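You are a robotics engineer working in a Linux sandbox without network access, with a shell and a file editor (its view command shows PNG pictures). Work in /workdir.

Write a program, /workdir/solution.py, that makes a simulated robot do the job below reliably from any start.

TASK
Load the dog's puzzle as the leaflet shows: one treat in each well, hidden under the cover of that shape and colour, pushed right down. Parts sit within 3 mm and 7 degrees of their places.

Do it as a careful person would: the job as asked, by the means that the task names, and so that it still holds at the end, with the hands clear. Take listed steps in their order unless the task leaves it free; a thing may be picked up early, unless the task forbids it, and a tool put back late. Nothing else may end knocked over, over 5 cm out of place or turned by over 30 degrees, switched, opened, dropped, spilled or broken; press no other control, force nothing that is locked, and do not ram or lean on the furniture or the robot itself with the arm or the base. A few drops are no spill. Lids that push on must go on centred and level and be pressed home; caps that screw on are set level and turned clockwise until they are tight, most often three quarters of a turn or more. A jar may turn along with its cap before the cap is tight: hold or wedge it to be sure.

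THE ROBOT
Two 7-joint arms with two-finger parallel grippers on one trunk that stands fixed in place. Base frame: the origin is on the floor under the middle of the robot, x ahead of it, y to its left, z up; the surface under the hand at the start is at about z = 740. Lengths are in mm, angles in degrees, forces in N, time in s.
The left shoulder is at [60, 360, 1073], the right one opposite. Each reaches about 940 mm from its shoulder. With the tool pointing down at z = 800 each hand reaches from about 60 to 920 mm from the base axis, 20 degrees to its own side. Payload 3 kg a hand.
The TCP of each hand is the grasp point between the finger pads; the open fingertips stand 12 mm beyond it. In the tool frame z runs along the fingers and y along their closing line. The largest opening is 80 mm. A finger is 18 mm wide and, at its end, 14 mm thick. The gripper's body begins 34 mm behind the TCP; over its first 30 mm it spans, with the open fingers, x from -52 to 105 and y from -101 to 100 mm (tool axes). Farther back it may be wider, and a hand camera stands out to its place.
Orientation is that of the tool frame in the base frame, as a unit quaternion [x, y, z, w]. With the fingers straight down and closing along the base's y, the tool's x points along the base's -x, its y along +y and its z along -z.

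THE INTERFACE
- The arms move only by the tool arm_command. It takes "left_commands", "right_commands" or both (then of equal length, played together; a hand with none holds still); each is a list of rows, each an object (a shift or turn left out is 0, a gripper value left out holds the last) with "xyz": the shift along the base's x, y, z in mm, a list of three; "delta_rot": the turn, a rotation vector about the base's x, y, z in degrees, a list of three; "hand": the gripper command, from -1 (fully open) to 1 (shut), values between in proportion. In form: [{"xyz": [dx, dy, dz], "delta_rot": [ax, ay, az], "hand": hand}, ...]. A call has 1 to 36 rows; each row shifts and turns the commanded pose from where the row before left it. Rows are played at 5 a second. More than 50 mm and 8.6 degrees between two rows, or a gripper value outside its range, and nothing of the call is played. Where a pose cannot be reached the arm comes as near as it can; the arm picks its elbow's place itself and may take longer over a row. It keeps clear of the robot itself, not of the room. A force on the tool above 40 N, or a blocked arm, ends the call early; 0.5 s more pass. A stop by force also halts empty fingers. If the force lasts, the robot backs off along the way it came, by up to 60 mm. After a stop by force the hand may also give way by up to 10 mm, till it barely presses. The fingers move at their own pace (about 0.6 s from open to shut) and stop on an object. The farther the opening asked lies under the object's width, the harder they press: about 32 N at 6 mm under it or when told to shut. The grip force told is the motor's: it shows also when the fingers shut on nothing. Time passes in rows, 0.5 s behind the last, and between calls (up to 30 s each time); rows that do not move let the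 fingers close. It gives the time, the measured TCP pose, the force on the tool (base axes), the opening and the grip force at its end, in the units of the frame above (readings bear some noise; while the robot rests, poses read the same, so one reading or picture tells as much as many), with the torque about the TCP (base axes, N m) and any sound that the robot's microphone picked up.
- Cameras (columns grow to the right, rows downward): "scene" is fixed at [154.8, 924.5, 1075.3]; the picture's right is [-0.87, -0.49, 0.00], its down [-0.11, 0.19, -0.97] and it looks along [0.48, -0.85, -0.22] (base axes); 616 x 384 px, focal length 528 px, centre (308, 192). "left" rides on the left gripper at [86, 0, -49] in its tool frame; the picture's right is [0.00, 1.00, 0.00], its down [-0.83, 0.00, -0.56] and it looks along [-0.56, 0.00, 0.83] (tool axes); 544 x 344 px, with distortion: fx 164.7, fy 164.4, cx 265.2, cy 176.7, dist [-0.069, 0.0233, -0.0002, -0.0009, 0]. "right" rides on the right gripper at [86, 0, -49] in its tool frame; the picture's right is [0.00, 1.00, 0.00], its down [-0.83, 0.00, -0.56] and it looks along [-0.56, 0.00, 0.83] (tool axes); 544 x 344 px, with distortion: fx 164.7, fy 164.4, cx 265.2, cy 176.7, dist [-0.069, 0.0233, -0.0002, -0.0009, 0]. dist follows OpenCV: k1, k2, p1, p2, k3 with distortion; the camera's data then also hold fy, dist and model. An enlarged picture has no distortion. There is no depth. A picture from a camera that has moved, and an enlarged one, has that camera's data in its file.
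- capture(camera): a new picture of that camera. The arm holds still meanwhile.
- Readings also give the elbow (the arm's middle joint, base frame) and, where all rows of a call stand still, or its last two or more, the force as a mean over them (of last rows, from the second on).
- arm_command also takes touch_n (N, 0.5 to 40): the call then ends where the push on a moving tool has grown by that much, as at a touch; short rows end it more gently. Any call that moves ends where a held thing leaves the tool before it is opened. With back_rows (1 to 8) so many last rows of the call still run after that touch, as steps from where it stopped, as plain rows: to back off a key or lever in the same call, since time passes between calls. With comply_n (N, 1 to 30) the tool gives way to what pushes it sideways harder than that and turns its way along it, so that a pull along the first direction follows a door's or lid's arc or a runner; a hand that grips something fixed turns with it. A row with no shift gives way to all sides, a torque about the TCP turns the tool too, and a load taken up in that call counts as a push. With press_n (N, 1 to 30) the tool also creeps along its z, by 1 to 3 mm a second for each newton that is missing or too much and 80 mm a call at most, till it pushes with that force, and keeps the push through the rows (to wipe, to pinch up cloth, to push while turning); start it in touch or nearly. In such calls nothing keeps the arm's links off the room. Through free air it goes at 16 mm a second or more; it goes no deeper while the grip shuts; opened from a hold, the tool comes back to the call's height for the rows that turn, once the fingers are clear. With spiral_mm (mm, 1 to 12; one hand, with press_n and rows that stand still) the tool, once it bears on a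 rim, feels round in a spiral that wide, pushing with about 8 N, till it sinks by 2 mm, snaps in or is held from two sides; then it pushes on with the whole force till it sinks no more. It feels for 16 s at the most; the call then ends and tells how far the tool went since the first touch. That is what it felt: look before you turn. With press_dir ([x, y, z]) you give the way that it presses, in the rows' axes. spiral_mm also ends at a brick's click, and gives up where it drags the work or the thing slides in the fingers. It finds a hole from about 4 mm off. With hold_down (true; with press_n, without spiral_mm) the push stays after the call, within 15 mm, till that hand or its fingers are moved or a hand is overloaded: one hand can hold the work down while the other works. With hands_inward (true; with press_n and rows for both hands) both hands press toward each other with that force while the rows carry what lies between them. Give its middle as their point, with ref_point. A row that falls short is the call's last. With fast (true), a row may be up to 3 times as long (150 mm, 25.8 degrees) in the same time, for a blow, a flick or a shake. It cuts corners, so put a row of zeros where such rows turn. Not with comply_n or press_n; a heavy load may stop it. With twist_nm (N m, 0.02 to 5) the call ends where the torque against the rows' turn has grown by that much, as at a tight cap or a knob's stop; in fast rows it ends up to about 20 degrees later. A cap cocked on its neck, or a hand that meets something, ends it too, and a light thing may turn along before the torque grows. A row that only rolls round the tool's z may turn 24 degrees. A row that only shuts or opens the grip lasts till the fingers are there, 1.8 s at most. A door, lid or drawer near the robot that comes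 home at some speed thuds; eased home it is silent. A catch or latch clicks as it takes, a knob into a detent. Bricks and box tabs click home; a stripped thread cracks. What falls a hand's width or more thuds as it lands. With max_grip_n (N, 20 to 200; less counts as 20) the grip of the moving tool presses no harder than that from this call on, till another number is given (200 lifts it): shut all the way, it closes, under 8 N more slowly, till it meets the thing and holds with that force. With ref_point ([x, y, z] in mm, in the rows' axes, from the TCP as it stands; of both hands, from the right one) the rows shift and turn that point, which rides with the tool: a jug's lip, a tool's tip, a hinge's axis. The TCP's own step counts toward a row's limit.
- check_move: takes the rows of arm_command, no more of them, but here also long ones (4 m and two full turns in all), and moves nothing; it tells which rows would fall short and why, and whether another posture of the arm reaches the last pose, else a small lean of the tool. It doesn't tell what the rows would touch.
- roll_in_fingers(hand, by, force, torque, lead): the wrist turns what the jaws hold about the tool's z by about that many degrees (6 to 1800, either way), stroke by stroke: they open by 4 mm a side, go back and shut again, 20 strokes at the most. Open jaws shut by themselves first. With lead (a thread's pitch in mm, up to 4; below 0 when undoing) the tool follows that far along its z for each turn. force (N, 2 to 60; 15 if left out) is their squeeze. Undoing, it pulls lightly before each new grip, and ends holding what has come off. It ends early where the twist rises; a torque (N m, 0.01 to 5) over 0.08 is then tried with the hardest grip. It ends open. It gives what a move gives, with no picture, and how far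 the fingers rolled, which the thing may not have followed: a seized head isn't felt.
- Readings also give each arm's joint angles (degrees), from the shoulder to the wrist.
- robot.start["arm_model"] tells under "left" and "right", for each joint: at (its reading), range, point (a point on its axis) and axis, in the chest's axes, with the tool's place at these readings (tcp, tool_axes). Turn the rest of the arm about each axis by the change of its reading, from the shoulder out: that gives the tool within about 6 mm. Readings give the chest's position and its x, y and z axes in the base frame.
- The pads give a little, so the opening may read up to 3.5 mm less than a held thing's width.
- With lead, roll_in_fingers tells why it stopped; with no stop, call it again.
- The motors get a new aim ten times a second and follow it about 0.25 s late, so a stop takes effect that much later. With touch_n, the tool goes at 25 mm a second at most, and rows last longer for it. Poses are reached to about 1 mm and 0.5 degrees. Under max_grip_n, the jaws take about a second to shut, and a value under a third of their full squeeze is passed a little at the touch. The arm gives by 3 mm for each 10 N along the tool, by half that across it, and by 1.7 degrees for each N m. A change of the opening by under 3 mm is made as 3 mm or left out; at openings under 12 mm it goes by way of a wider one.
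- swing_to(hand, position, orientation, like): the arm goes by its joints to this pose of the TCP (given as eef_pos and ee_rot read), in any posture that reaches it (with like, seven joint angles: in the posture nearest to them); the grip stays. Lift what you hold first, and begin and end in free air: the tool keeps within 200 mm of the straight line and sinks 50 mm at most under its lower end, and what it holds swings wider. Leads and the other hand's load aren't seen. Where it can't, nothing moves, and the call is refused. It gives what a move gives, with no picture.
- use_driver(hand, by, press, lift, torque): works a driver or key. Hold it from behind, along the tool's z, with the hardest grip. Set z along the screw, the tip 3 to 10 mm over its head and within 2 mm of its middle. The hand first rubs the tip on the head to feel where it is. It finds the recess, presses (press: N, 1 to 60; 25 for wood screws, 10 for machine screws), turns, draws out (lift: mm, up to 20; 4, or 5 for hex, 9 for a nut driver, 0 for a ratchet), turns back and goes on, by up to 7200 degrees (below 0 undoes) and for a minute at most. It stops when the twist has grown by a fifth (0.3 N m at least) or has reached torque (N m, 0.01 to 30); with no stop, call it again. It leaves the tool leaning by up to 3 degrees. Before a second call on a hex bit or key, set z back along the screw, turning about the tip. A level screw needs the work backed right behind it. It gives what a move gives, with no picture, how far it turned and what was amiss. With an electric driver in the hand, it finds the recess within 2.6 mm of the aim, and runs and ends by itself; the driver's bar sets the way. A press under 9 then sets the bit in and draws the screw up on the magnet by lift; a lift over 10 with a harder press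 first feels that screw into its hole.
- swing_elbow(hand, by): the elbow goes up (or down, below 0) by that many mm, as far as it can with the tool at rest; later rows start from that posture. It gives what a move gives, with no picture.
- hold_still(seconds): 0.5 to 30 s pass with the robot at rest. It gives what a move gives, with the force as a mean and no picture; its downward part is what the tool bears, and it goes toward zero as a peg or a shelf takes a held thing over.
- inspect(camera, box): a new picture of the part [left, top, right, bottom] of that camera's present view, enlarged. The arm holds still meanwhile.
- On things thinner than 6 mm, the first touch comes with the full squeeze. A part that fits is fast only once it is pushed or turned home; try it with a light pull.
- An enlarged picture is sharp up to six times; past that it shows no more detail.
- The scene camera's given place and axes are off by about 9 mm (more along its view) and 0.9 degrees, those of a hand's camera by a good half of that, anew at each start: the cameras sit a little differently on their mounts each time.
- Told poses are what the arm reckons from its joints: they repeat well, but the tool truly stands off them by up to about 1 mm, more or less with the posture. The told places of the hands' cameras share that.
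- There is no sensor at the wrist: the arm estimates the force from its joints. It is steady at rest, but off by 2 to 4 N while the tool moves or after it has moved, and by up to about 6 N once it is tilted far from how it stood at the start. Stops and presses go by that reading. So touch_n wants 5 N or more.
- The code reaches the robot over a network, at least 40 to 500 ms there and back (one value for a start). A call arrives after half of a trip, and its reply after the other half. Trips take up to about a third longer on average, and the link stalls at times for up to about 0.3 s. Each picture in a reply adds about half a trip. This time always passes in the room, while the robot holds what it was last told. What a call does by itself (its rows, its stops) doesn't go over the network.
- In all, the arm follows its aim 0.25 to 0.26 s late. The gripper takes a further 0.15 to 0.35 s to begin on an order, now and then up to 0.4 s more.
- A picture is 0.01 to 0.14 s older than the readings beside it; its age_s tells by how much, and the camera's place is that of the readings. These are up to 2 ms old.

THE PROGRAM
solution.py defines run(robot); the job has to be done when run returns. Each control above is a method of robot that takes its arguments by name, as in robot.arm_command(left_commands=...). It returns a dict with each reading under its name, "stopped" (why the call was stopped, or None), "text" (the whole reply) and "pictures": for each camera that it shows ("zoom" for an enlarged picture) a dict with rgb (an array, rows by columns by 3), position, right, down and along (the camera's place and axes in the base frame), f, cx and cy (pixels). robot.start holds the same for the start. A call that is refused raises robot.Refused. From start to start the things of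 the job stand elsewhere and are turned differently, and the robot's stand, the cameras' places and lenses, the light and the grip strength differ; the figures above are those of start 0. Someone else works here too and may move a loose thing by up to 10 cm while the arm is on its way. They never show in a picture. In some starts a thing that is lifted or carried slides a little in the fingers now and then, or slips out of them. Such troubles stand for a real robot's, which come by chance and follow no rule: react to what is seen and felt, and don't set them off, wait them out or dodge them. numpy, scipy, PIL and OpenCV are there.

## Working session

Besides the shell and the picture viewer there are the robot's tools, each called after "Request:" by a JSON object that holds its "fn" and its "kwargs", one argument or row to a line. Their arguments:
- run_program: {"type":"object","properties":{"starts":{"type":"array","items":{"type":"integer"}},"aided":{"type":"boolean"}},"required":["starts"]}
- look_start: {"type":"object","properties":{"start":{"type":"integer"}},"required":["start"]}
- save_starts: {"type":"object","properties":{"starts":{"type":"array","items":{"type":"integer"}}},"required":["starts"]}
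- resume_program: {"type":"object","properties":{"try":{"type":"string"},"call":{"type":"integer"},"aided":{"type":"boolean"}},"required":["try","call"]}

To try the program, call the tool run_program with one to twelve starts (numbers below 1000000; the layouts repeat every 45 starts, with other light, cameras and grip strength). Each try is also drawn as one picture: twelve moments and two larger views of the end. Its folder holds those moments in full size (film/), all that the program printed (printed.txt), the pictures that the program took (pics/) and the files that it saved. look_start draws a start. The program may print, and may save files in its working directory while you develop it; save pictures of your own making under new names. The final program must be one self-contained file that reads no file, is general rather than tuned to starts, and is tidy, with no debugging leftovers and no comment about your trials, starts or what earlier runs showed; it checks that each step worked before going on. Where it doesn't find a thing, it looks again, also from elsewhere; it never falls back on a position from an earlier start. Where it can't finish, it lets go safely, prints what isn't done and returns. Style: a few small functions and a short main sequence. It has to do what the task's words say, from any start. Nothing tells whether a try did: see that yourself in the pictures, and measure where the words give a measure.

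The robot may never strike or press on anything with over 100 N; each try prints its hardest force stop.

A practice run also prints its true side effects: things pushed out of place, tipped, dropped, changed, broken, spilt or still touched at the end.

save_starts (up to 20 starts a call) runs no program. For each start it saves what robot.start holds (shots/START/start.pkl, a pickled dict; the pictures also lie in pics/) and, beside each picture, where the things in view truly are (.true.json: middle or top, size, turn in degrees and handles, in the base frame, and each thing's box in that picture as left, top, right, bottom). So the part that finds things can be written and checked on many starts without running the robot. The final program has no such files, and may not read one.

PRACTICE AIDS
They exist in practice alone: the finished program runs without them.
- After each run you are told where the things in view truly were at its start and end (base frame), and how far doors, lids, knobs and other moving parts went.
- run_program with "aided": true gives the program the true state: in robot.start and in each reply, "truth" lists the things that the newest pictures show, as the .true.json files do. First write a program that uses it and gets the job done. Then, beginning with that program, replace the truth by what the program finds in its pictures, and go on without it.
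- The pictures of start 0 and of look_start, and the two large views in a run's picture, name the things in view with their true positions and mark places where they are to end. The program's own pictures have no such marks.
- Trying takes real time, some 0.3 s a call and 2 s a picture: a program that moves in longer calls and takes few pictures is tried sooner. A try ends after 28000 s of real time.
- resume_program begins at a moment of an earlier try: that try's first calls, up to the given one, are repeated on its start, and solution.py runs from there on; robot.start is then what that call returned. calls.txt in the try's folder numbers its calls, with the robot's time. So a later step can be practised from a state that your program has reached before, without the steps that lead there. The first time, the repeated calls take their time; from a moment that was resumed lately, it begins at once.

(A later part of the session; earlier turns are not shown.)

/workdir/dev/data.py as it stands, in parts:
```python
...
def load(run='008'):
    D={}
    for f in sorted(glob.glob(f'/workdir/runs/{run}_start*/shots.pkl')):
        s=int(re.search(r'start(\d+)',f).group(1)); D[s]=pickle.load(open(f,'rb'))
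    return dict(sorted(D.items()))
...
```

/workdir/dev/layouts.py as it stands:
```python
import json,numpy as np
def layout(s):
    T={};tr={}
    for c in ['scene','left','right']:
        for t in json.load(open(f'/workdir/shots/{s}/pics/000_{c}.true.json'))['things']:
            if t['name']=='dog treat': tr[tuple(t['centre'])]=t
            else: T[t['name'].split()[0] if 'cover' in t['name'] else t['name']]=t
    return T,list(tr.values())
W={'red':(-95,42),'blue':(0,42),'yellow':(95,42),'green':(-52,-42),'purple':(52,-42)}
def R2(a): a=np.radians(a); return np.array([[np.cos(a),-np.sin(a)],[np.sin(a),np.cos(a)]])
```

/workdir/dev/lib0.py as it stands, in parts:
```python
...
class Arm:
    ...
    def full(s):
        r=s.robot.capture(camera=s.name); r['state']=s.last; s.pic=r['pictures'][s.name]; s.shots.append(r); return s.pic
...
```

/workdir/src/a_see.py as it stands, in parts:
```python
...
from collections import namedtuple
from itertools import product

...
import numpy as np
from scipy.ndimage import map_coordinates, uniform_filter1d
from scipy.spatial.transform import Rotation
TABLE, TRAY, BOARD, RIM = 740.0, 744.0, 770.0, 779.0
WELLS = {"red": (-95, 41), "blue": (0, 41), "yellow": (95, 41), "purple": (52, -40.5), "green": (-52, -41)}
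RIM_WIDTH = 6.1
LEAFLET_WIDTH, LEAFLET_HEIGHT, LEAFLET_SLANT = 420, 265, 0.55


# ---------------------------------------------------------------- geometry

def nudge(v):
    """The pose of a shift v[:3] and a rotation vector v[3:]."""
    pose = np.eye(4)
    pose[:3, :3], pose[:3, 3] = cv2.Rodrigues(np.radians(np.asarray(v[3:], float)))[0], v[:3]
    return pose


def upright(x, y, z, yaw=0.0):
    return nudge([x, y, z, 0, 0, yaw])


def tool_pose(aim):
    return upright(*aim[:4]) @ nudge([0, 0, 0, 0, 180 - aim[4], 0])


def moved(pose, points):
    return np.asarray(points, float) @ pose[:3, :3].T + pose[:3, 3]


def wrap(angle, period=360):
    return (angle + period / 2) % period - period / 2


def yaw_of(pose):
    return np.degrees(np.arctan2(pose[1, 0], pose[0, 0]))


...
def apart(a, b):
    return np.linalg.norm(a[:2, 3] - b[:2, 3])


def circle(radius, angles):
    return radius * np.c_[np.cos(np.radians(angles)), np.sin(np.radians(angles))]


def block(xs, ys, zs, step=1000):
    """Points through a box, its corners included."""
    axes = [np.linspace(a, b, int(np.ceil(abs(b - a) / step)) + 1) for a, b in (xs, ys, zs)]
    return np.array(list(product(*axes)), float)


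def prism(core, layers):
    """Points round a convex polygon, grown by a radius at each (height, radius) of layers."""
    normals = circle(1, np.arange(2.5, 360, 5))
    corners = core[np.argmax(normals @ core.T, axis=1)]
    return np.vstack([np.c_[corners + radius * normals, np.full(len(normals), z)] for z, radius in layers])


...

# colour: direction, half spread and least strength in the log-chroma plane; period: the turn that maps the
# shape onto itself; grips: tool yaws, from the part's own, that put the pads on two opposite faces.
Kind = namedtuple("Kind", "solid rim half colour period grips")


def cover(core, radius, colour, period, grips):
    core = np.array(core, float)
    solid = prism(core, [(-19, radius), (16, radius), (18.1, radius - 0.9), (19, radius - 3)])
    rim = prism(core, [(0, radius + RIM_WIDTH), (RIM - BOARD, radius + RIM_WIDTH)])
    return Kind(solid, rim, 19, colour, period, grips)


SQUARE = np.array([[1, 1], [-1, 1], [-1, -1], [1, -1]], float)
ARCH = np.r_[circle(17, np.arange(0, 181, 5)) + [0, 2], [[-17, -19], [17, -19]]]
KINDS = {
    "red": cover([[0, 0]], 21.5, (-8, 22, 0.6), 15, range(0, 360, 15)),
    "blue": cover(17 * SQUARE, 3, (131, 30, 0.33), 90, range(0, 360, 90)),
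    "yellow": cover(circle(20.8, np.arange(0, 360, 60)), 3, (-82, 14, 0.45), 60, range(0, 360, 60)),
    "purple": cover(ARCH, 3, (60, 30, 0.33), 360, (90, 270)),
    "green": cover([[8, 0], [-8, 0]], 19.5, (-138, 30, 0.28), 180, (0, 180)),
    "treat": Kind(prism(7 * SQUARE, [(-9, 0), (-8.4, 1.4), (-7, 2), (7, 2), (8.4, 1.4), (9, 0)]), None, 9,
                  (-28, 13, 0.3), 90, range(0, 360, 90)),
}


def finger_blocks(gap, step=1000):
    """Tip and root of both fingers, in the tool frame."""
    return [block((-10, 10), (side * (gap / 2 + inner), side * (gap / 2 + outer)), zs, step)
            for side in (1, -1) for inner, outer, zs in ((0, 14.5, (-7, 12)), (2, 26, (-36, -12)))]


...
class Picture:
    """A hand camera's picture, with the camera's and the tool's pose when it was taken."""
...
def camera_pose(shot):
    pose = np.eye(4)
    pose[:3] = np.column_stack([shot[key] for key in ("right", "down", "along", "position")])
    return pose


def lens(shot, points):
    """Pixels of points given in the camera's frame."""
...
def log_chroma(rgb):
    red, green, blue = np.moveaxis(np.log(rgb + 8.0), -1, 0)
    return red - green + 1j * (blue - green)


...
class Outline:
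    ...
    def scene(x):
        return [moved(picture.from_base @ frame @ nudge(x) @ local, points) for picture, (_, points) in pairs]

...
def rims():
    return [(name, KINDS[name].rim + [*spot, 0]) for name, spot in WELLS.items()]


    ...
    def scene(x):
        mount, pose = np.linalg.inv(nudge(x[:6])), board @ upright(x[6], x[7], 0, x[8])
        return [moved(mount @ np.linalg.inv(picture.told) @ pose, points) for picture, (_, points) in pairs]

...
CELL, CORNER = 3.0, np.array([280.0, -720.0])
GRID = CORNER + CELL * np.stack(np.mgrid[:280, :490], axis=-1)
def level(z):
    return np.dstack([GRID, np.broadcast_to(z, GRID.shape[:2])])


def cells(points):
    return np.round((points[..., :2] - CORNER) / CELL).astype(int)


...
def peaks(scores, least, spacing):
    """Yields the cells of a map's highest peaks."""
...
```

```bash
cd /workdir; cat > src/b_arm.py <<'E'


# ---------------------------------------------------------------- the arms

class Setback(Exception):
    """A step did not work, and the table has to be looked over again."""


def aim_of(tool):
    yaw = np.degrees(np.arctan2(-tool[0, 1], tool[1, 1]))
    fingers = upright(0, 0, 0, -yaw)[:3, :3] @ tool[:3, 2]
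    return np.array([*tool[:3, 3], yaw, np.degrees(np.arctan2(fingers[0], -fingers[2]))])


def at_height(aim, z):
    return np.array([aim[0], aim[1], z, aim[3], aim[4]])


def steps(start, end, stride=45):
    count = max(np.linalg.norm(end[:3] - start[:3]) / stride, np.abs(end[3:] - start[3:]).sum() / 8, 1)
    return list(np.linspace(start, end, int(np.ceil(count)) + 1)[1:])


class Arm:
    """One arm with its gripper and its camera."""

    def __init__(self, robot, name):
        self.robot, self.name, self.side = robot, name, 1 if name == "left" else -1
        self.reading = start = robot.start
        self.shoulder = start["chest position"] + np.array(start["arm_model"][name]["point"][0]) @ start["chest axes"]
        self.lens = start["pictures"][name]
        self.mount = np.linalg.inv(self.tool) @ camera_pose(self.lens)
        self.correction, self.cast, self.held = np.eye(4), None, None

    @property
    def tool(self):
        turn = Rotation.from_quat(self.reading[f"{self.name}_ee_rot"]).as_rotvec(degrees=True)
        return nudge([*self.reading[f"{self.name}_eef_pos"], *turn])

    @property
    def aim(self):
        return self.unwound(aim_of(self.tool))

    @property
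    def gap(self):
        return self.reading[f"{self.name}_finger_gap"]

    def bearing(self, point):
        return np.degrees(np.arctan2(point[1] - self.shoulder[1], point[0] - self.shoulder[0]))

    def twist(self, aim):
        """How far the last joint stands from the middle of its range."""
        return wrap(aim[3] - self.bearing(aim) + 45 * self.side)

    def unwound(self, aim):
        """The same aim, with its yaw counted so that turning to it stays within the last joint's range."""
        return np.array([*aim[:3], self.twist(aim) + self.bearing(aim) - 45 * self.side, aim[4]])

    def stretch(self, tool):
        """The wrist's distance from the shoulder; the wrist lies 207 behind the TCP and 88 to the side."""
        offset = tool[:3, 3] - self.shoulder
        along = offset @ tool[:3, 2]
        return np.hypot(along - 207, np.sqrt(offset @ offset - along ** 2) - 88)

    def command(self, rows, **options):
        self.reading = self.robot.arm_command(**{f"{self.name}_commands": rows}, **options)
        if self.held and self.gap < 10:
            name, self.held = self.held.name, None
            raise Setback(f"the {KINDS[name].label} slipped out of the fingers")
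        return self.reading["stopped"]

    def move(self, *aims, stride=45, **options):
        """Goes through these aims. Returns why it was stopped, or None."""
        stops = [self.aim] + [self.unwound(aim) for aim in aims]
        path = [tool_pose(aim) for a, b in zip(stops, stops[1:]) for aim in steps(a, b, stride)]
        for first in range(0, len(path), 34):
            poses = [self.tool] + path[first:first + 34]
            rows = [{"xyz": (b - a)[:3, 3].tolist(),
                     "delta_rot": Rotation.from_matrix(b[:3, :3] @ a[:3, :3].T).as_rotvec(degrees=True).tolist()}
                    for a, b in zip(poses, poses[1:])]
            if stopped := self.command(rows + [STILL] * 2, **options):
                return stopped
        return None

    def go(self, *aims, **options):
        if stopped := self.move(*aims, **options):
            raise Setback(f"the {self.name} arm was stopped: {stopped}")

    def lift(self, z=None):
        self.go(at_height(self.aim, max(z or HOVER, self.aim[2])), stride=30)

    def press(self, force):
        self.command([STILL] * 6, press_n=force, press_dir=[0, 0, -1])

    def set_gap(self, gap):
        self.held = None
        if abs(gap - self.gap) > 3:
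            self.command([{"hand": 1 - gap / 40}])

    def shut(self, force):
        self.command([{"hand": 1}] + [STILL] * 2, max_grip_n=force)

    def look(self, points=None):
        """A picture of the whole view, or one enlarged round these points."""
        if points is None:
            shot = self.robot.capture(camera=self.name)["pictures"][self.name]
        else:
            pixels = lens(self.lens, moved(np.linalg.inv(self.tool @ self.mount @ self.correction), points))
            size = np.array(self.lens["rgb"].shape[1::-1])
            low = np.clip(pixels.min(axis=0), 0, size - 24)
            box = np.r_[low, np.clip(pixels.max(axis=0), low + 24, size)].astype(int).tolist()
            shot = self.robot.inspect(camera=self.name, box=box)["pictures"]["zoom"]
        if self.cast is None:
            chroma = log_chroma(shot["rgb"][:200].astype(float))
            self.cast = np.median(chroma.real) + 1j * np.median(chroma.imag)
        return Picture(shot, self.correction, self.tool, self.gap, self.cast)
E
cat > src/c_plan.py <<'E'


# ---------------------------------------------------------------- what is where

Part = namedtuple("Part", "name pose")
Route = namedtuple("Route", "cost arm grip lean goal")


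def points_of(part):
    return moved(part.pose, KINDS[part.name].solid)


def around(points, margin):
    low, high = points.min(axis=0) - [margin, margin, 0], points.max(axis=0) + [margin, margin, 0]
    return block(*zip(low, high))


def tops(solids, floor=TABLE):
    """A map of heights over convex solids."""
    heights = np.full(GRID.shape[:2], floor, np.float32)
    for points in sorted(solids, key=lambda points: points[:, 2].max()):
        cv2.fillConvexPoly(heights, cv2.convexHull(cells(points)[:, ::-1].astype(np.int32)), points[:, 2].max())
    return heights


def grown(heights, margin):
    size = 2 * round(margin / CELL) + 1
    return cv2.dilate(heights.astype(np.float32), cv2.getStructuringElement(cv2.MORPH_ELLIPSE, (size, size)))


class Scene:
    """The arms and all that is known of the table."""

    def __init__(self, robot):
        self.arms = [Arm(robot, "left"), Arm(robot, "right")]
        self.board, self.leaflets, self.loose, self.loaded = None, [], [], set()
        self.clutter = self.bare = np.zeros(GRID.shape[:2], bool)

    def to_do(self):
        return [step for step in STEPS if step not in self.loaded]

    def seat(self, name, well):
        return self.board @ upright(*WELLS[well], KINDS[name].half)

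    def placed(self):
        return [Part(name, self.seat(name, well)) for name, well in self.loaded]

    def fixtures(self):
        return [] if self.board is None else [moved(self.board, s) for s in [SLAB] + [rim for _, rim in rims()]]

    def heights(self, without=None):
        parts = [points_of(part) for part in self.loose + self.placed() if part is not without]
        heights = np.maximum(tops(self.fixtures() + parts), TABLE + 30 * self.clutter)
        for leaflet in self.leaflets:
            x, y, _ = np.moveaxis(moved(np.linalg.inv(leaflet), level(TABLE)), -1, 0)
            ramp = np.clip((x + 5) / LEAFLET_SLANT, 0, LEAFLET_HEIGHT) * (np.abs(y) < LEAFLET_WIDTH / 2 + 5)
            heights = np.maximum(heights, TABLE + ramp)
        return heights

    def free_spots(self, without):
        """Places on the bare table, well clear of everything, and near both arms."""
        free = self.bare & (self.heights(without) <= TABLE)
        room = CELL * cv2.distanceTransform(free.astype(np.uint8), cv2.DIST_L2, 3)
        reach = np.max([np.linalg.norm(GRID - arm.shoulder[:2], axis=-1) for arm in self.arms], axis=0)
        scores = np.where(room > 50, 1000 + 4 * np.minimum(room, 85) - np.maximum(reach, 620), 0)
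        return [GRID[cell] for cell in islice(peaks(scores, 0, 90), 5)]


# ---------------------------------------------------------------- choosing grips and paths

BODY = np.vstack([block((-20, 20), (-102, 102), (-110, -34), 14), block((-53, -30), (-14, 14), (-82, -46), 14),
                  block((30, 108), (-14, 14), (-95, -50), 14), block((-44, 44), (-44, 90), (-300, -110), 30)])


@lru_cache
def hand_points(gap):
    return np.vstack(finger_blocks(gap, 8) + [BODY])


def headroom(points, heights):
    rows, columns = np.clip(cells(points), 0, np.array(heights.shape) - 1).T
    return (points[:, 2] - heights[rows, columns]).min()


def grip_aim(part, grip, lean):
    return np.array([*part.pose[:2, 3], part.pose[2, 3] + KINDS[part.name].grip_height, yaw_of(part.pose) + grip, lean])


class Planner:
    """Rates the ways of carrying one part from a pose to any of several goals."""

    def __init__(self, scene, part):
        self.arms, self.name, self.kind = scene.arms, part.name, KINDS[part.name]
        heights = scene.heights(without=part)
        self.tight, self.roomy = grown(heights, 3), grown(heights, 15)
        self.strain = lru_cache(None)(self.strain)

    def strain(self, arm, aim):
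        """How awkward a tool pose is: infinite where it is out of reach or the hand would touch something."""
        tool, twist = tool_pose(aim), abs(arm.twist(aim))
        stretch = arm.stretch(tool)
        if stretch > REACH or twist > 152:
            return np.inf
        points = moved(tool, hand_points(self.kind.width + OPENING))
        if headroom(points, self.tight) < 1:
            return np.inf
        cramped = headroom(points, self.roomy) < 1
        return (twist / 110) ** 4 + abs(aim[4]) / 10 + max(stretch - REACH + 30, 0) / 15 + 3 * cramped

    def best(self, pose, goals, leans, arms=None):
        """The easiest route, or None."""
        routes = []
        for arm, grip, lean in product(arms or self.arms, self.kind.grips, leans):
            start = arm.unwound(grip_aim(Part(self.name, pose), grip, lean))
            if (cost := self.strain(arm, tuple(start.round(1)))) < np.inf:
                for goal in goals:
                    end = arm.unwound(grip_aim(Part(self.name, goal), grip, lean))
                    turn = abs(end[3] - start[3]) / 200 + apart(pose, goal) / 500
                    routes.append(Route(cost + turn + self.strain(arm, tuple(end.round(1))), arm, grip, lean, goal))
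        return min((route for route in routes if route.cost < np.inf), key=lambda route: route.cost, default=None)


def plan(scene, part, seat):
    """A route to the seat; failing that, one to a spot on the table from which the seat can be reached."""
    planner, kind = Planner(scene, part), KINDS[part.name]
    seats = [seat @ upright(0, 0, 0, yaw) for yaw in range(0, 360, kind.period)]
    if route := planner.best(part.pose, seats, (0,)):
        return route
    stands = [upright(*spot, TABLE + kind.half, yaw) for spot in scene.free_spots(part) for yaw in range(0, kind.period, 30)]
    stands = [stand for stand in stands if planner.best(stand, seats, (0, 10))]
    goals = [stand @ upright(0, 0, 0, yaw) for stand in stands for yaw in range(0, 360, kind.period)]
    if route := planner.best(part.pose, seats, (10, -10)) or planner.best(part.pose, goals, LEANS):
        return route
    raise Setback(f"there is no way to grip the {kind.label}")


def travel(scene, arm, aim):
    """Parks the other arm, then takes this one to the aim along the first path that clears everything."""
    for other in scene.arms:
        if other is not arm:
            park(other)
    heights = grown(scene.heights(), 6)
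    body = np.vstack([hand_points(round(arm.gap)), block((-25, 25), (-25, 25), (0, 35 if arm.held else 0), 12)])
    start, end = arm.aim, arm.unwound(aim)
    for rise, retreat in ((0, 0), (0, 80), (70, 0), (70, 160), (140, 80), (LOOKOUT - HOVER, 0)):
        z = max(start[2], end[2], HOVER + rise)
        ends = [at_height(start, z), at_height(end, z)]
        turning = [stop - [retreat, 0, 0, 0, 0] for stop in ends] if retreat else []
        stops = [ends[0], *turning, ends[1]]
        path = [tool_pose(step) for a, b in zip(stops, stops[1:]) for step in steps(a, b, 15)]
        if all(headroom(moved(tool, body), heights) > 4 and arm.stretch(tool) < REACH + 3 for tool in path[:-1]):
            break
    arm.go(*stops, end, stride=35 if arm.held else 45)


def park(arm):
    home = np.array([380, 520 * arm.side, LOOKOUT, 0, 0])
    if np.linalg.norm(arm.aim - home) > 10:
        arm.go(at_height(arm.aim - [20, 0, 0, 0, 0], max(arm.aim[2], LOOKOUT - 60)), home)
E
python3 - <<'E'
import re
s=open('/workdir/src/a_see.py').read()
s=s.replace('from itertools import product','from functools import lru_cache\nfrom itertools import islice, product')
s=s.replace('from scipy.ndimage import map_coordinates, uniform_filter1d','from scipy.ndimage import map_coordinates')
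s=s.replace('''LEAFLET_WIDTH, LEAFLET_HEIGHT, LEAFLET_SLANT = 420, 265, 0.55
''','''LEAFLET_WIDTH, LEAFLET_HEIGHT, LEAFLET_SLANT = 420, 265, 0.55
STEPS = [("treat", well) for well in WELLS] + [(well, well) for well in WELLS]

HOVER, LOOKOUT = 860.0, 1050.0
REACH, OPENING = 717, 18
LEANS = (0, 10, 20, 30, -15, -30, -40, -50)
STILL = {"xyz": [0, 0, 0]}
''')
a=s.index('# colour: direction'); b=s.index('def finger_blocks')
s=s[:a]+'''# colour: direction, half spread and least strength in the log-chroma plane; period: the turn that maps the
# shape onto itself; grips: tool yaws, from the part's own, that put the pads on two opposite faces.
Kind = namedtuple("Kind", "label solid rim half colour period grips width grip_height")


def cover(label, core, radius, colour, period, grips, width):
    core = np.array(core, float)
    solid = prism(core, [(-19, radius - 0.3), (16, radius), (18.1, radius - 0.9), (19, radius - 3)])
    rim = prism(core, [(0, radius + RIM_WIDTH), (RIM - BOARD, radius + RIM_WIDTH)])
    return Kind(f"{label} cover", solid, rim, 19, colour, period, grips, width, 11)


SQUARE = np.array([[1, 1], [-1, 1], [-1, -1], [1, -1]], float)
ARCH = np.r_[circle(17, np.arange(0, 181, 5)) + [0, 2], [[-17, -19], [17, -19]]]
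CUBE = prism(7 * SQUARE, [(-9, 0), (-8.4, 1.4), (-7, 2), (7, 2), (8.4, 1.4), (9, 0)])
SLAB = block((-150, 150), (-95, 95), (0, 0))
KINDS = {
    "red": cover("red", [[0, 0]], 21.5, (-8, 22, 0.6), 30, range(0, 360, 30), 43),
    "blue": cover("blue", 17 * SQUARE, 3, (131, 30, 0.33), 90, range(0, 360, 90), 40),
    "yellow": cover("yellow", circle(20.8, range(0, 360, 60)), 3, (-82, 14, 0.45), 60, range(0, 360, 60), 42),
    "purple": cover("purple", ARCH, 3, (60, 30, 0.33), 360, (90, 270), 40),
    "green": cover("green", [[8, 0], [-8, 0]], 19.5, (-138, 30, 0.28), 180, (0, 180), 39),
    "treat": Kind("treat", CUBE, None, 9, (-28, 13, 0.3), 90, range(0, 360, 90), 18, 14.5),
}


'''+s[b:]
open('/workdir/src/a_see.py','w').write(s)
E
cat > dev/t_plan.py <<'E'
import sys,time,pickle; sys.path[:0]=['dev']
from layouts import layout
exec(''.join(open(f'src/{f}.py').read() for f in ['a_see','b_arm','c_plan']))
np.set_printoptions(suppress=True,linewidth=200,precision=1)
class Rb: pass
def scene_of(s):
    r=Rb(); r.start=pickle.load(open(f'shots/{s}/start.pkl','rb')); sc=Scene(r); T,tr=layout(s); b=T['puzzle board']
    sc.board=upright(*b['centre'][:2],BOARD,b['yaw'])
    sc.loose=[Part(k,upright(*T[k]['centre'],T[k]['yaw'])) for k in WELLS]+[Part('treat',upright(*t['centre'],t['yaw'])) for t in tr]
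    LF={5:(877,243,0),9:(943,276,2),10:(826,129,-2),20:(868,192,0),30:(832,378,-4)}
    if 'puzzle leaflet' in T: l=T['puzzle leaflet']; sc.leaflets=[upright(*l['centre'][:2],TABLE,l['yaw']+90)@upright(-96.5,0,0)]
    elif s in LF: sc.leaflets=[upright(*LF[s][:2],TABLE,LF[s][2])]
    sc.clutter=np.linalg.norm(GRID-T['feeder']['centre'][:2],axis=-1)<75
    sc.bare=(GRID[...,0]>320)&(GRID[...,1]<min(t['centre'][1] for t in tr)-40)&(GRID[...,1]>-400)
    return sc
if __name__=='__main__':
  for s in map(int,sys.argv[1:]) if sys.argv[1:] else range(40):
    sc=scene_of(s); o=''; t0=time.time()
    for name,well in STEPS:
        seat=sc.seat(name,well); c=[p for p in sc.loose if p.name==name]
        if not c: sc.loaded.add((name,well)); continue
        part=min(c,key=lambda p:apart(p.pose,seat))
        for k in range(3):
            try: r=plan(sc,part,seat)
            except Setback as e: o+=f' {name}:NONE'; sc.loose=[p for p in sc.loose if p is not part]; break
            sc.loose=[p for p in sc.loose if p is not part]
            direct=apart(r.goal,seat)<1
            if name!='treat' or r.cost>3 or not direct: o+=f' {name[0]}:{r.arm.name[0].upper()}{r.lean if r.lean else ""}{"" if direct else ">"+str(r.goal[:2,3])}({r.cost:.1f})'
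            if direct: break
            part=Part(name,r.goal); sc.loose.append(part)
        sc.loaded.add((name,well))
    print(s,o,round(time.time()-t0,1))
E
python3 dev/t_plan.py
```

```text
0  r:L(0.5) b:R(0.5) y:L(0.4) p:L(3.1) g:L10(4.3) 0.1
1  r:R(2.6) b:R-30>[487. -15.](9.4) b:L(0.7) y:L(0.7) p:L>[409. -60.](0.6) p:L(4.5) g:R(1.3) 0.3
2  r:R(0.9) b:L(2.0) y:L(0.6) p:L(1.5) g:R(1.1) 0.1
3  r:R(0.7) b:R(0.9) y:L(0.7) p:R(0.3) g:L(1.2) 0.1
4  r:R>[499. -75.](0.5) r:L(0.7) b:R30>[499. -75.](8.2) b:L(0.7) y:L(0.3) p:L(0.5) g:L(1.0) 0.3
5  r:R(1.4) b:L10(4.8) y:L(0.6) purple:NONE g:L(4.1) 0.1
6  r:R(1.0) b:R10(4.0) y:L(0.5) p:R(1.6) g:L(1.0) 0.1
7  r:R(0.5) b:R(0.5) y:L(0.3) p:R(1.6) g:L(1.3) 0.1
8  r:R(2.4) b:R(0.7) y:L(0.5) p:R(1.2) g:L(1.3) 0.0
9  r:R(2.3) b:L-30>[487. -15.](11.8) b:L(0.9) y:L(0.5) p:L(3.3) g:L(1.5) 0.1
10  r:R(0.6) b:R(1.0) y:L(0.6) p:R(1.6) g:R(1.2) 0.0
11  r:R30>[487.  75.](8.5) r:L(0.7) b:L10(2.8) y:R(0.4) p:L(0.6) g:L(1.5) 0.2
12  r:R10(3.7) b:R(0.8) y:R(0.4) p:R(1.0) g:L(1.4) 0.1
13  r:L(2.4) b:R(0.7) y:R(0.6) p:L(1.8) g:R(0.7) 0.0
14  r:R(0.8) b:R20>[595.   9.](5.4) b:L(0.5) y:L(0.7) p:L(1.0) g:R(0.7) 0.1
15  r:L(0.8) b:L(3.6) y:L(0.7) p:L(3.7) g:L(1.5) 0.1
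16  r:L(0.7) b:R20>[487.  75.](5.6) b:L(0.8) y:L(0.7) p:L(2.1) g:R>[487. -15.](0.7) g:L(0.8) 0.2
17  r:R(0.3) b:R10(3.0) y:L(0.4) purple:NONE g:R(1.1) 0.1
18  r:R(1.6) b:R(0.7) y:L(0.8) p:R(3.2) g:R(3.8) 0.0
19  r:L10(4.0) b:R(2.6) y:L(0.6) p:R(1.9) g:R(1.8) 0.1
20  r:R>[ 499. -150.](1.8) r:L(1.1) b:L10(3.9) y:L(0.8) p:L(1.0) g:L(1.0) 0.2
21  r:R(0.6) b:L20>[496. -84.](6.0) b:L(0.9) y:L(0.9) p:L(4.7) g:L(0.8) 0.1
22  r:R(0.8) b:R(0.5) y:L(0.6) p:R(1.0) g:R(1.4) 0.0
23  r:R(0.6) b:R20>[499. -72.](6.2) b:L(0.6) y:L(0.8) p:L(5.1) g:R(1.0) 0.1
24  r:L(0.9) b:R10(3.4) y:R(0.6) p:R(1.6) g:L(0.9) 0.1
25  r:R(0.6) b:R10(4.2) y:R(0.4) p:L(1.7) g:L(1.4) 0.1
26  r:R(1.0) b:R(2.2) y:L(0.7) p:L(0.7) g:R(1.2) 0.0
27  r:R(0.6) b:R(0.6) y:L(0.4) p:L(0.6) g:R(1.5) 0.0
28  r:L10(3.0) b:L(2.9) y:L(0.8) p:R(1.2) g:L(0.7) 0.1
29  r:L(0.9) b:L(0.6) y:L(0.5) p:L(4.8) g:L(1.2) 0.0
30  r:L(0.8) blue:NONE y:L(0.6) p:L(0.9) g:L(1.0) 0.1
31  r:R(2.4) blue:NONE y:L(0.9) p:L(0.9) g:L(1.7) 0.1
32  r:R(0.8) b:R(1.1) y:R(0.8) p:L(3.0) g:R(0.4) 0.0
33  r:L(1.0) b:L10(3.3) y:R(0.5) p:L(1.5) g:L(0.9) 0.1
34  r:R>[586. -33.](0.5) r:L(0.6) blue:NONE y:L(0.5) p:R(2.1) g:L(1.5) 0.3
35  r:R(0.5) b:R(0.6) y:L(0.6) p:L10(7.6) g:R(1.7) 0.1
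36  r:R(0.7) b:R(1.1) y:L(0.7) p:L(3.4) g:R(1.3) 0.0
37  r:R(1.0) b:R(1.0) y:L(0.8) p:R(0.6) g:R(1.2) 0.0
38  r:R20>[ 499. -165.](5.8) r:R(0.7) b:R(1.6) y:L(1.3) p:R(0.6) g:R(1.4) 0.2
39  r:R(0.7) b:R(0.7) y:R(0.3) p:R(0.8) g:R(1.3) 0.0
```

```bash
cd /workdir; cat > dev/t_none.py <<'E'
exec(open('dev/t_plan.py').read().split("if __name__")[0])
for s,name in [(5,'purple'),(17,'purple'),(30,'blue'),(31,'blue'),(34,'blue'),(9,'blue'),(1,'blue')]:
    sc=scene_of(s); part=[p for p in sc.loose if p.name==name][0]; P=Planner(sc,part)
    print(s,name,part.pose[:2,3],round(yaw_of(part.pose)),'leaflet',[(l[:2,3],round(yaw_of(l))) for l in sc.leaflets],'board',sc.board[:2,3],round(yaw_of(sc.board)),[(a.name,round(np.linalg.norm(part.pose[:2,3]-a.shoulder[:2])),round(a.bearing(part.pose[:2,3])),a.shoulder) for a in sc.arms])
    print('   others',[(p.name,p.pose[:2,3]) for p in sc.loose if p is not part and apart(p.pose,part.pose)<170])
    for a in sc.arms:
        for g in KINDS[name].grips:
            o=''
            for l in (0,10,20,30,-15,-30,-40,-50,-60):
                aim=a.unwound(grip_aim(part,g,l)); t=tool_pose(aim)
                if a.stretch(t)<735: o+=f' [{l}: {a.stretch(t):.0f} {headroom(moved(t,hand_points(58)),P.tight):.0f}]'
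            if o: print('   ',a.name,g,'yaw',round(aim[3]),'twist',round(a.twist(aim)),o)
E
python3 dev/t_none.py
```

```text
5 purple [816.  11.] -168 leaflet [(array([877., 243.]), 0)] board [664. 169.] -8 [('left', 833, -25, array([  60. ,  359.9, 1073. ])), ('right', 842, 26, array([  60. , -360.1, 1073. ]))]
   others [('blue', array([752., -70.])), ('yellow', array([681., -55.]))]
    left 90 yaw -78 twist -8  [10: 732 -21] [20: 717 -21] [30: 705 -25]
    left 270 yaw 102 twist 172  [-15: 724 -21] [-30: 705 -25] [-40: 696 -26] [-50: 692 -33] [-60: 691 -39]
17 purple [814. -63.] -158 leaflet [] board [587.  96.] -176 [('left', 865, -29, array([  59.9,  360.2, 1072.9])), ('right', 810, 21, array([  60.1, -359.8, 1072.9]))]
   others [('red', array([708., -71.])), ('blue', array([ 830., -147.]))]
    left 90 yaw -68 twist 6  [30: 721 11]
    left 270 yaw -248 twist -174  [-30: 721 11] [-40: 710 5] [-50: 703 -1] [-60: 700 -8]
    right 90 yaw -68 twist -134  [0: 729 18] [10: 729 16] [20: 732 15] [-15: 731 16]
    right 270 yaw 112 twist 46  [0: 729 18] [10: 730 16] [20: 733 11] [-15: 731 16]
30 blue [909.  93.] -84 leaflet [(array([832., 378.]), -4)] board [579. 229.] 8 [('left', 890, -17, array([  59.7,  360.1, 1073. ])), ('right', 962, 28, array([  59.9, -359.9, 1073. ]))]
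   others []
    left 270 yaw -174 twist -112  [-40: 724 -87] [-50: 717 -78] [-60: 716 -70]
31 blue [873. -39.] 144 leaflet [] board [499. 216.] -176 [('left', 906, -26, array([  59.8,  360.1, 1073.1])), ('right', 874, 22, array([  60. , -359.9, 1073.1]))]
   others [('red', array([770.,   0.]))]
    left 0 yaw -216 twist -145  [-40: 734 14] [-50: 730 -4] [-60: 734 -19]
    right 90 yaw 234 twist 167  [-30: 725 11] [-40: 713 5] [-50: 706 -1] [-60: 703 -8]
    right 270 yaw 54 twist -13  [30: 725 11]
34 blue [875. -23.] 61 leaflet [(array([833.6, 285.9]), 3)] board [584. 185.] -139 [('left', 901, -25, array([  60. ,  360.1, 1072.9])), ('right', 882, 22, array([  60.2, -359.9, 1072.9]))]
   others [('red', array([ 767., -144.]))]
    left 90 yaw -209 twist -139  [-40: 728 -73] [-50: 725 -66] [-60: 731 -66]
    right 90 yaw 151 twist 84  [-60: 734 -66]
    right 180 yaw 241 twist 174  [-40: 726 14] [-50: 719 15] [-60: 715 7]
9 blue [862.  51.] 143 leaflet [(array([943., 276.]), 2)] board [572. 262.] -5 [('left', 859, -21, array([  60. ,  359.9, 1073.1])), ('right', 901, 27, array([  60.2, -360.1, 1073.1]))]
   others [('red', array([739., -61.])), ('purple', array([763., 100.]))]
    left 0 yaw -217 twist -151  [-15: 734 16] [-30: 703 15] [-40: 691 12] [-50: 687 -4] [-60: 688 -19]
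    left 180 yaw -37 twist 29  [20: 722 2] [30: 703 -19]
    right 90 yaw 233 twist 161  [-50: 728 -1] [-60: 726 -8]
1 blue [854. -26.] 88 leaflet [(array([930. , 101.1]), -6)] board [688. 156.] -1 [('left', 883, -26, array([  60.,  360., 1073.])), ('right', 861, 23, array([  60.2, -360. , 1073. ]))]
   others [('red', array([ 834., -193.])), ('purple', array([699., -34.]))]
    left 90 yaw -182 twist -111  [-30: 729 15] [-40: 717 13] [-50: 710 7] [-60: 709 -0]
    left 270 yaw -2 twist 69  [30: 729 1]
    right 90 yaw 178 twist 110  [-30: 708 15] [-40: 696 13] [-50: 690 7] [-60: 688 -0]
    right 270 yaw -2 twist -70  [20: 726 15] [30: 708 1]
```

```bash
cd /workdir; python3 - <<'E'
s=open('src/a_see.py').read()
s=s.replace('360, (90, 270), 40)','360, range(0, 360, 90), 44)')
s=s.replace('LEANS = (0, 10, 20, 30, -15, -30, -40, -50)\n','')
s=s.replace('REACH, OPENING = 717, 18','REACH, OPENING = 717, 20')
open('src/a_see.py','w').write(s)
s=open('src/c_plan.py').read()
s=s.replace('Route = namedtuple("Route", "cost arm grip lean goal")','Route = namedtuple("Route", "cost arm grip goal")')
a=s.index('def grip_aim'); b=s.index('class Planner')
s=s[:a]+'''# A grip's skew is a turn that the closing jaws take out of the part; its shift moves the pads toward the wrist.
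Grip = namedtuple("Grip", "turn lean skew shift")
PLAIN, TILTED = [(0, 0, 0)], [(10, 0, 0), (-10, 0, 0)]
REACHING = PLAIN + list(product((10, 20, 30, -15, -30, -40, -50), (0, 20, -20), (0, 8)))


def grip_aim(name, pose, grip, skewed=False):
    yaw = yaw_of(pose) + grip.turn + grip.skew * skewed
    middle = pose[:2, 3] - circle(np.sign(grip.lean) * grip.shift, [yaw])[0]
    return np.array([*middle, pose[2, 3] + KINDS[name].grip_height, yaw, grip.lean])


'''+s[b:]
a=s.index('    def best('); b=s.index('def travel')
s=s[:a]+'''    def best(self, pose, goals, styles):
        """The easiest route, or None."""
        routes = []
        for arm, turn, style in product(self.arms, self.kind.grips, styles):
            grip = Grip(turn, *style)
            start = arm.unwound(grip_aim(self.name, pose, grip, skewed=True))
            cost = self.strain(arm, tuple(start.round(1))) + abs(grip.skew) / 7 + grip.shift / 6
            for goal in goals if cost < np.inf else ():
                end = arm.unwound(grip_aim(self.name, goal, grip))
                way = abs(end[3] - start[3]) / 200 + apart(pose, goal) / 500
                routes.append(Route(cost + way + self.strain(arm, tuple(end.round(1))), arm, grip, goal))
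        return min((route for route in routes if route.cost < np.inf), key=lambda route: route.cost, default=None)


def alike(name, pose):
    return [pose @ upright(0, 0, 0, yaw) for yaw in range(0, 360, KINDS[name].period)]


def plan(scene, part, seat):
    """A route to the seat; failing that, one to a spot on the table from which the seat can be reached."""
    planner, kind, seats = Planner(scene, part), KINDS[part.name], alike(part.name, seat)
    if route := planner.best(part.pose, seats, PLAIN) or planner.best(part.pose, seats, TILTED):
        return route
    stands = [upright(*spot, TABLE + kind.half, yaw)
              for spot in scene.free_spots(part) for yaw in range(0, kind.period, 30)]
    for styles in (PLAIN, TILTED):
        goals = [goal for stand in stands if planner.best(stand, seats, styles) for goal in alike(part.name, stand)]
        if route := planner.best(part.pose, goals, REACHING):
            return route
    raise Setback(f"there is no way to grip the {kind.label}")


'''+s[b:]
open('src/c_plan.py','w').write(s)
s=open('dev/t_plan.py').read()
s=s.replace('{r.lean if r.lean else ""}','{tuple(r.grip[1:]) if r.grip.lean else ""}')
open('dev/t_plan.py','w').write(s)
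E
python3 dev/t_plan.py | grep -E 'NONE|, |>'
```

```text
0  r:L(0.5) b:R(0.5) y:L(0.4) p:L(2.2) g:L(10, 0, 0)(4.3) 0.0
1  r:R(2.6) b:R(-30, 0, 0)>[487. -15.](9.4) b:L(0.7) y:L(0.7) p:L(1.4) g:R(1.3) 0.2
4  r:R>[499. -75.](0.5) r:L(0.7) b:R(30, 0, 0)>[499. -75.](8.2) b:L(0.7) y:L(0.3) p:L(0.5) g:L(1.0) 1.0
5  r:R(1.4) b:L(10, 0, 0)(4.8) y:L(0.6) p:L(20, -20, 0)>[589.  -6.](11.1) p:L(2.7) g:L(1.1) 0.3
6  r:R(1.0) b:R(10, 0, 0)(4.0) y:L(0.5) p:R(1.6) g:L(1.0) 0.1
9  r:R(2.3) b:L(20, 0, 8)>[481.  84.](8.0) b:L(0.6) y:L(0.5) p:L(1.0) g:L(1.5) 0.2
11  r:R(30, 0, 0)>[487.  75.](8.5) r:L(0.7) b:L(10, 0, 0)(2.8) y:R(0.4) p:L(0.6) g:L(1.5) 0.2
12  r:R(10, 0, 0)(3.7) b:R(0.8) y:R(0.4) p:R(1.0) g:L(1.4) 0.1
14  r:R(0.8) b:R(20, 0, 0)>[595.   9.](5.4) b:L(0.5) y:L(0.7) p:L(1.0) g:R(0.7) 0.2
16  r:L(0.7) b:R(20, 0, 0)>[487.  75.](5.6) b:L(0.8) y:L(0.7) p:L(2.1) g:R>[487. -15.](0.7) g:L(0.8) 0.5
17  r:R(0.3) b:R(10, 0, 0)(3.0) y:L(0.4) p:R(10, 0, 0)(3.9) g:R(1.1) 0.0
19  r:L(10, 0, 0)(4.0) b:R(2.6) y:L(0.6) p:R(1.9) g:R(1.8) 0.1
20  r:R>[ 499. -150.](1.8) r:L(1.1) b:L(10, 0, 0)(3.9) y:L(0.8) p:L(0.9) g:L(1.0) 0.5
21  r:R(0.6) b:L(20, 0, 0)>[496. -84.](6.0) b:L(0.9) y:L(0.8) p:L(1.8) g:L(0.8) 0.2
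23  r:R(0.6) b:R(20, 0, 0)>[499. -72.](6.2) b:L(0.6) y:L(0.8) p:L(1.6) g:R(1.0) 0.3
24  r:L(0.9) b:R(10, 0, 0)(3.4) y:R(0.6) p:R(4.6) g:L(0.9) 0.0
25  r:R(0.6) b:R(10, 0, 0)(4.2) y:R(0.4) p:R(1.5) g:L(1.4) 0.1
28  r:L(10, 0, 0)(3.6) b:L(2.9) y:L(0.8) p:R(1.2) g:L(0.7) 0.1
30  r:L(0.8) blue:NONE y:L(0.6) p:L(0.8) g:L(1.0) 0.2
31  r:R(2.4) b:R(30, -20, 0)>[523.  36.](11.6) b:L(0.4) y:L(0.9) p:L(0.9) g:L(1.7) 0.2
33  r:L(1.0) b:L(10, 0, 0)(3.3) y:R(0.5) p:L(1.5) g:L(0.9) 0.1
34  r:R>[586. -33.](0.5) r:L(0.6) b:R(-50, 20, 8)>[409.  -3.](20.4) b:R(0.6) y:L(0.5) p:R(2.1) g:L(1.5) 0.8
38  r:R(20, 0, 0)>[ 499. -165.](5.8) r:R(0.7) b:R(1.6) y:L(1.3) p:R(0.6) g:R(1.4) 0.4
```

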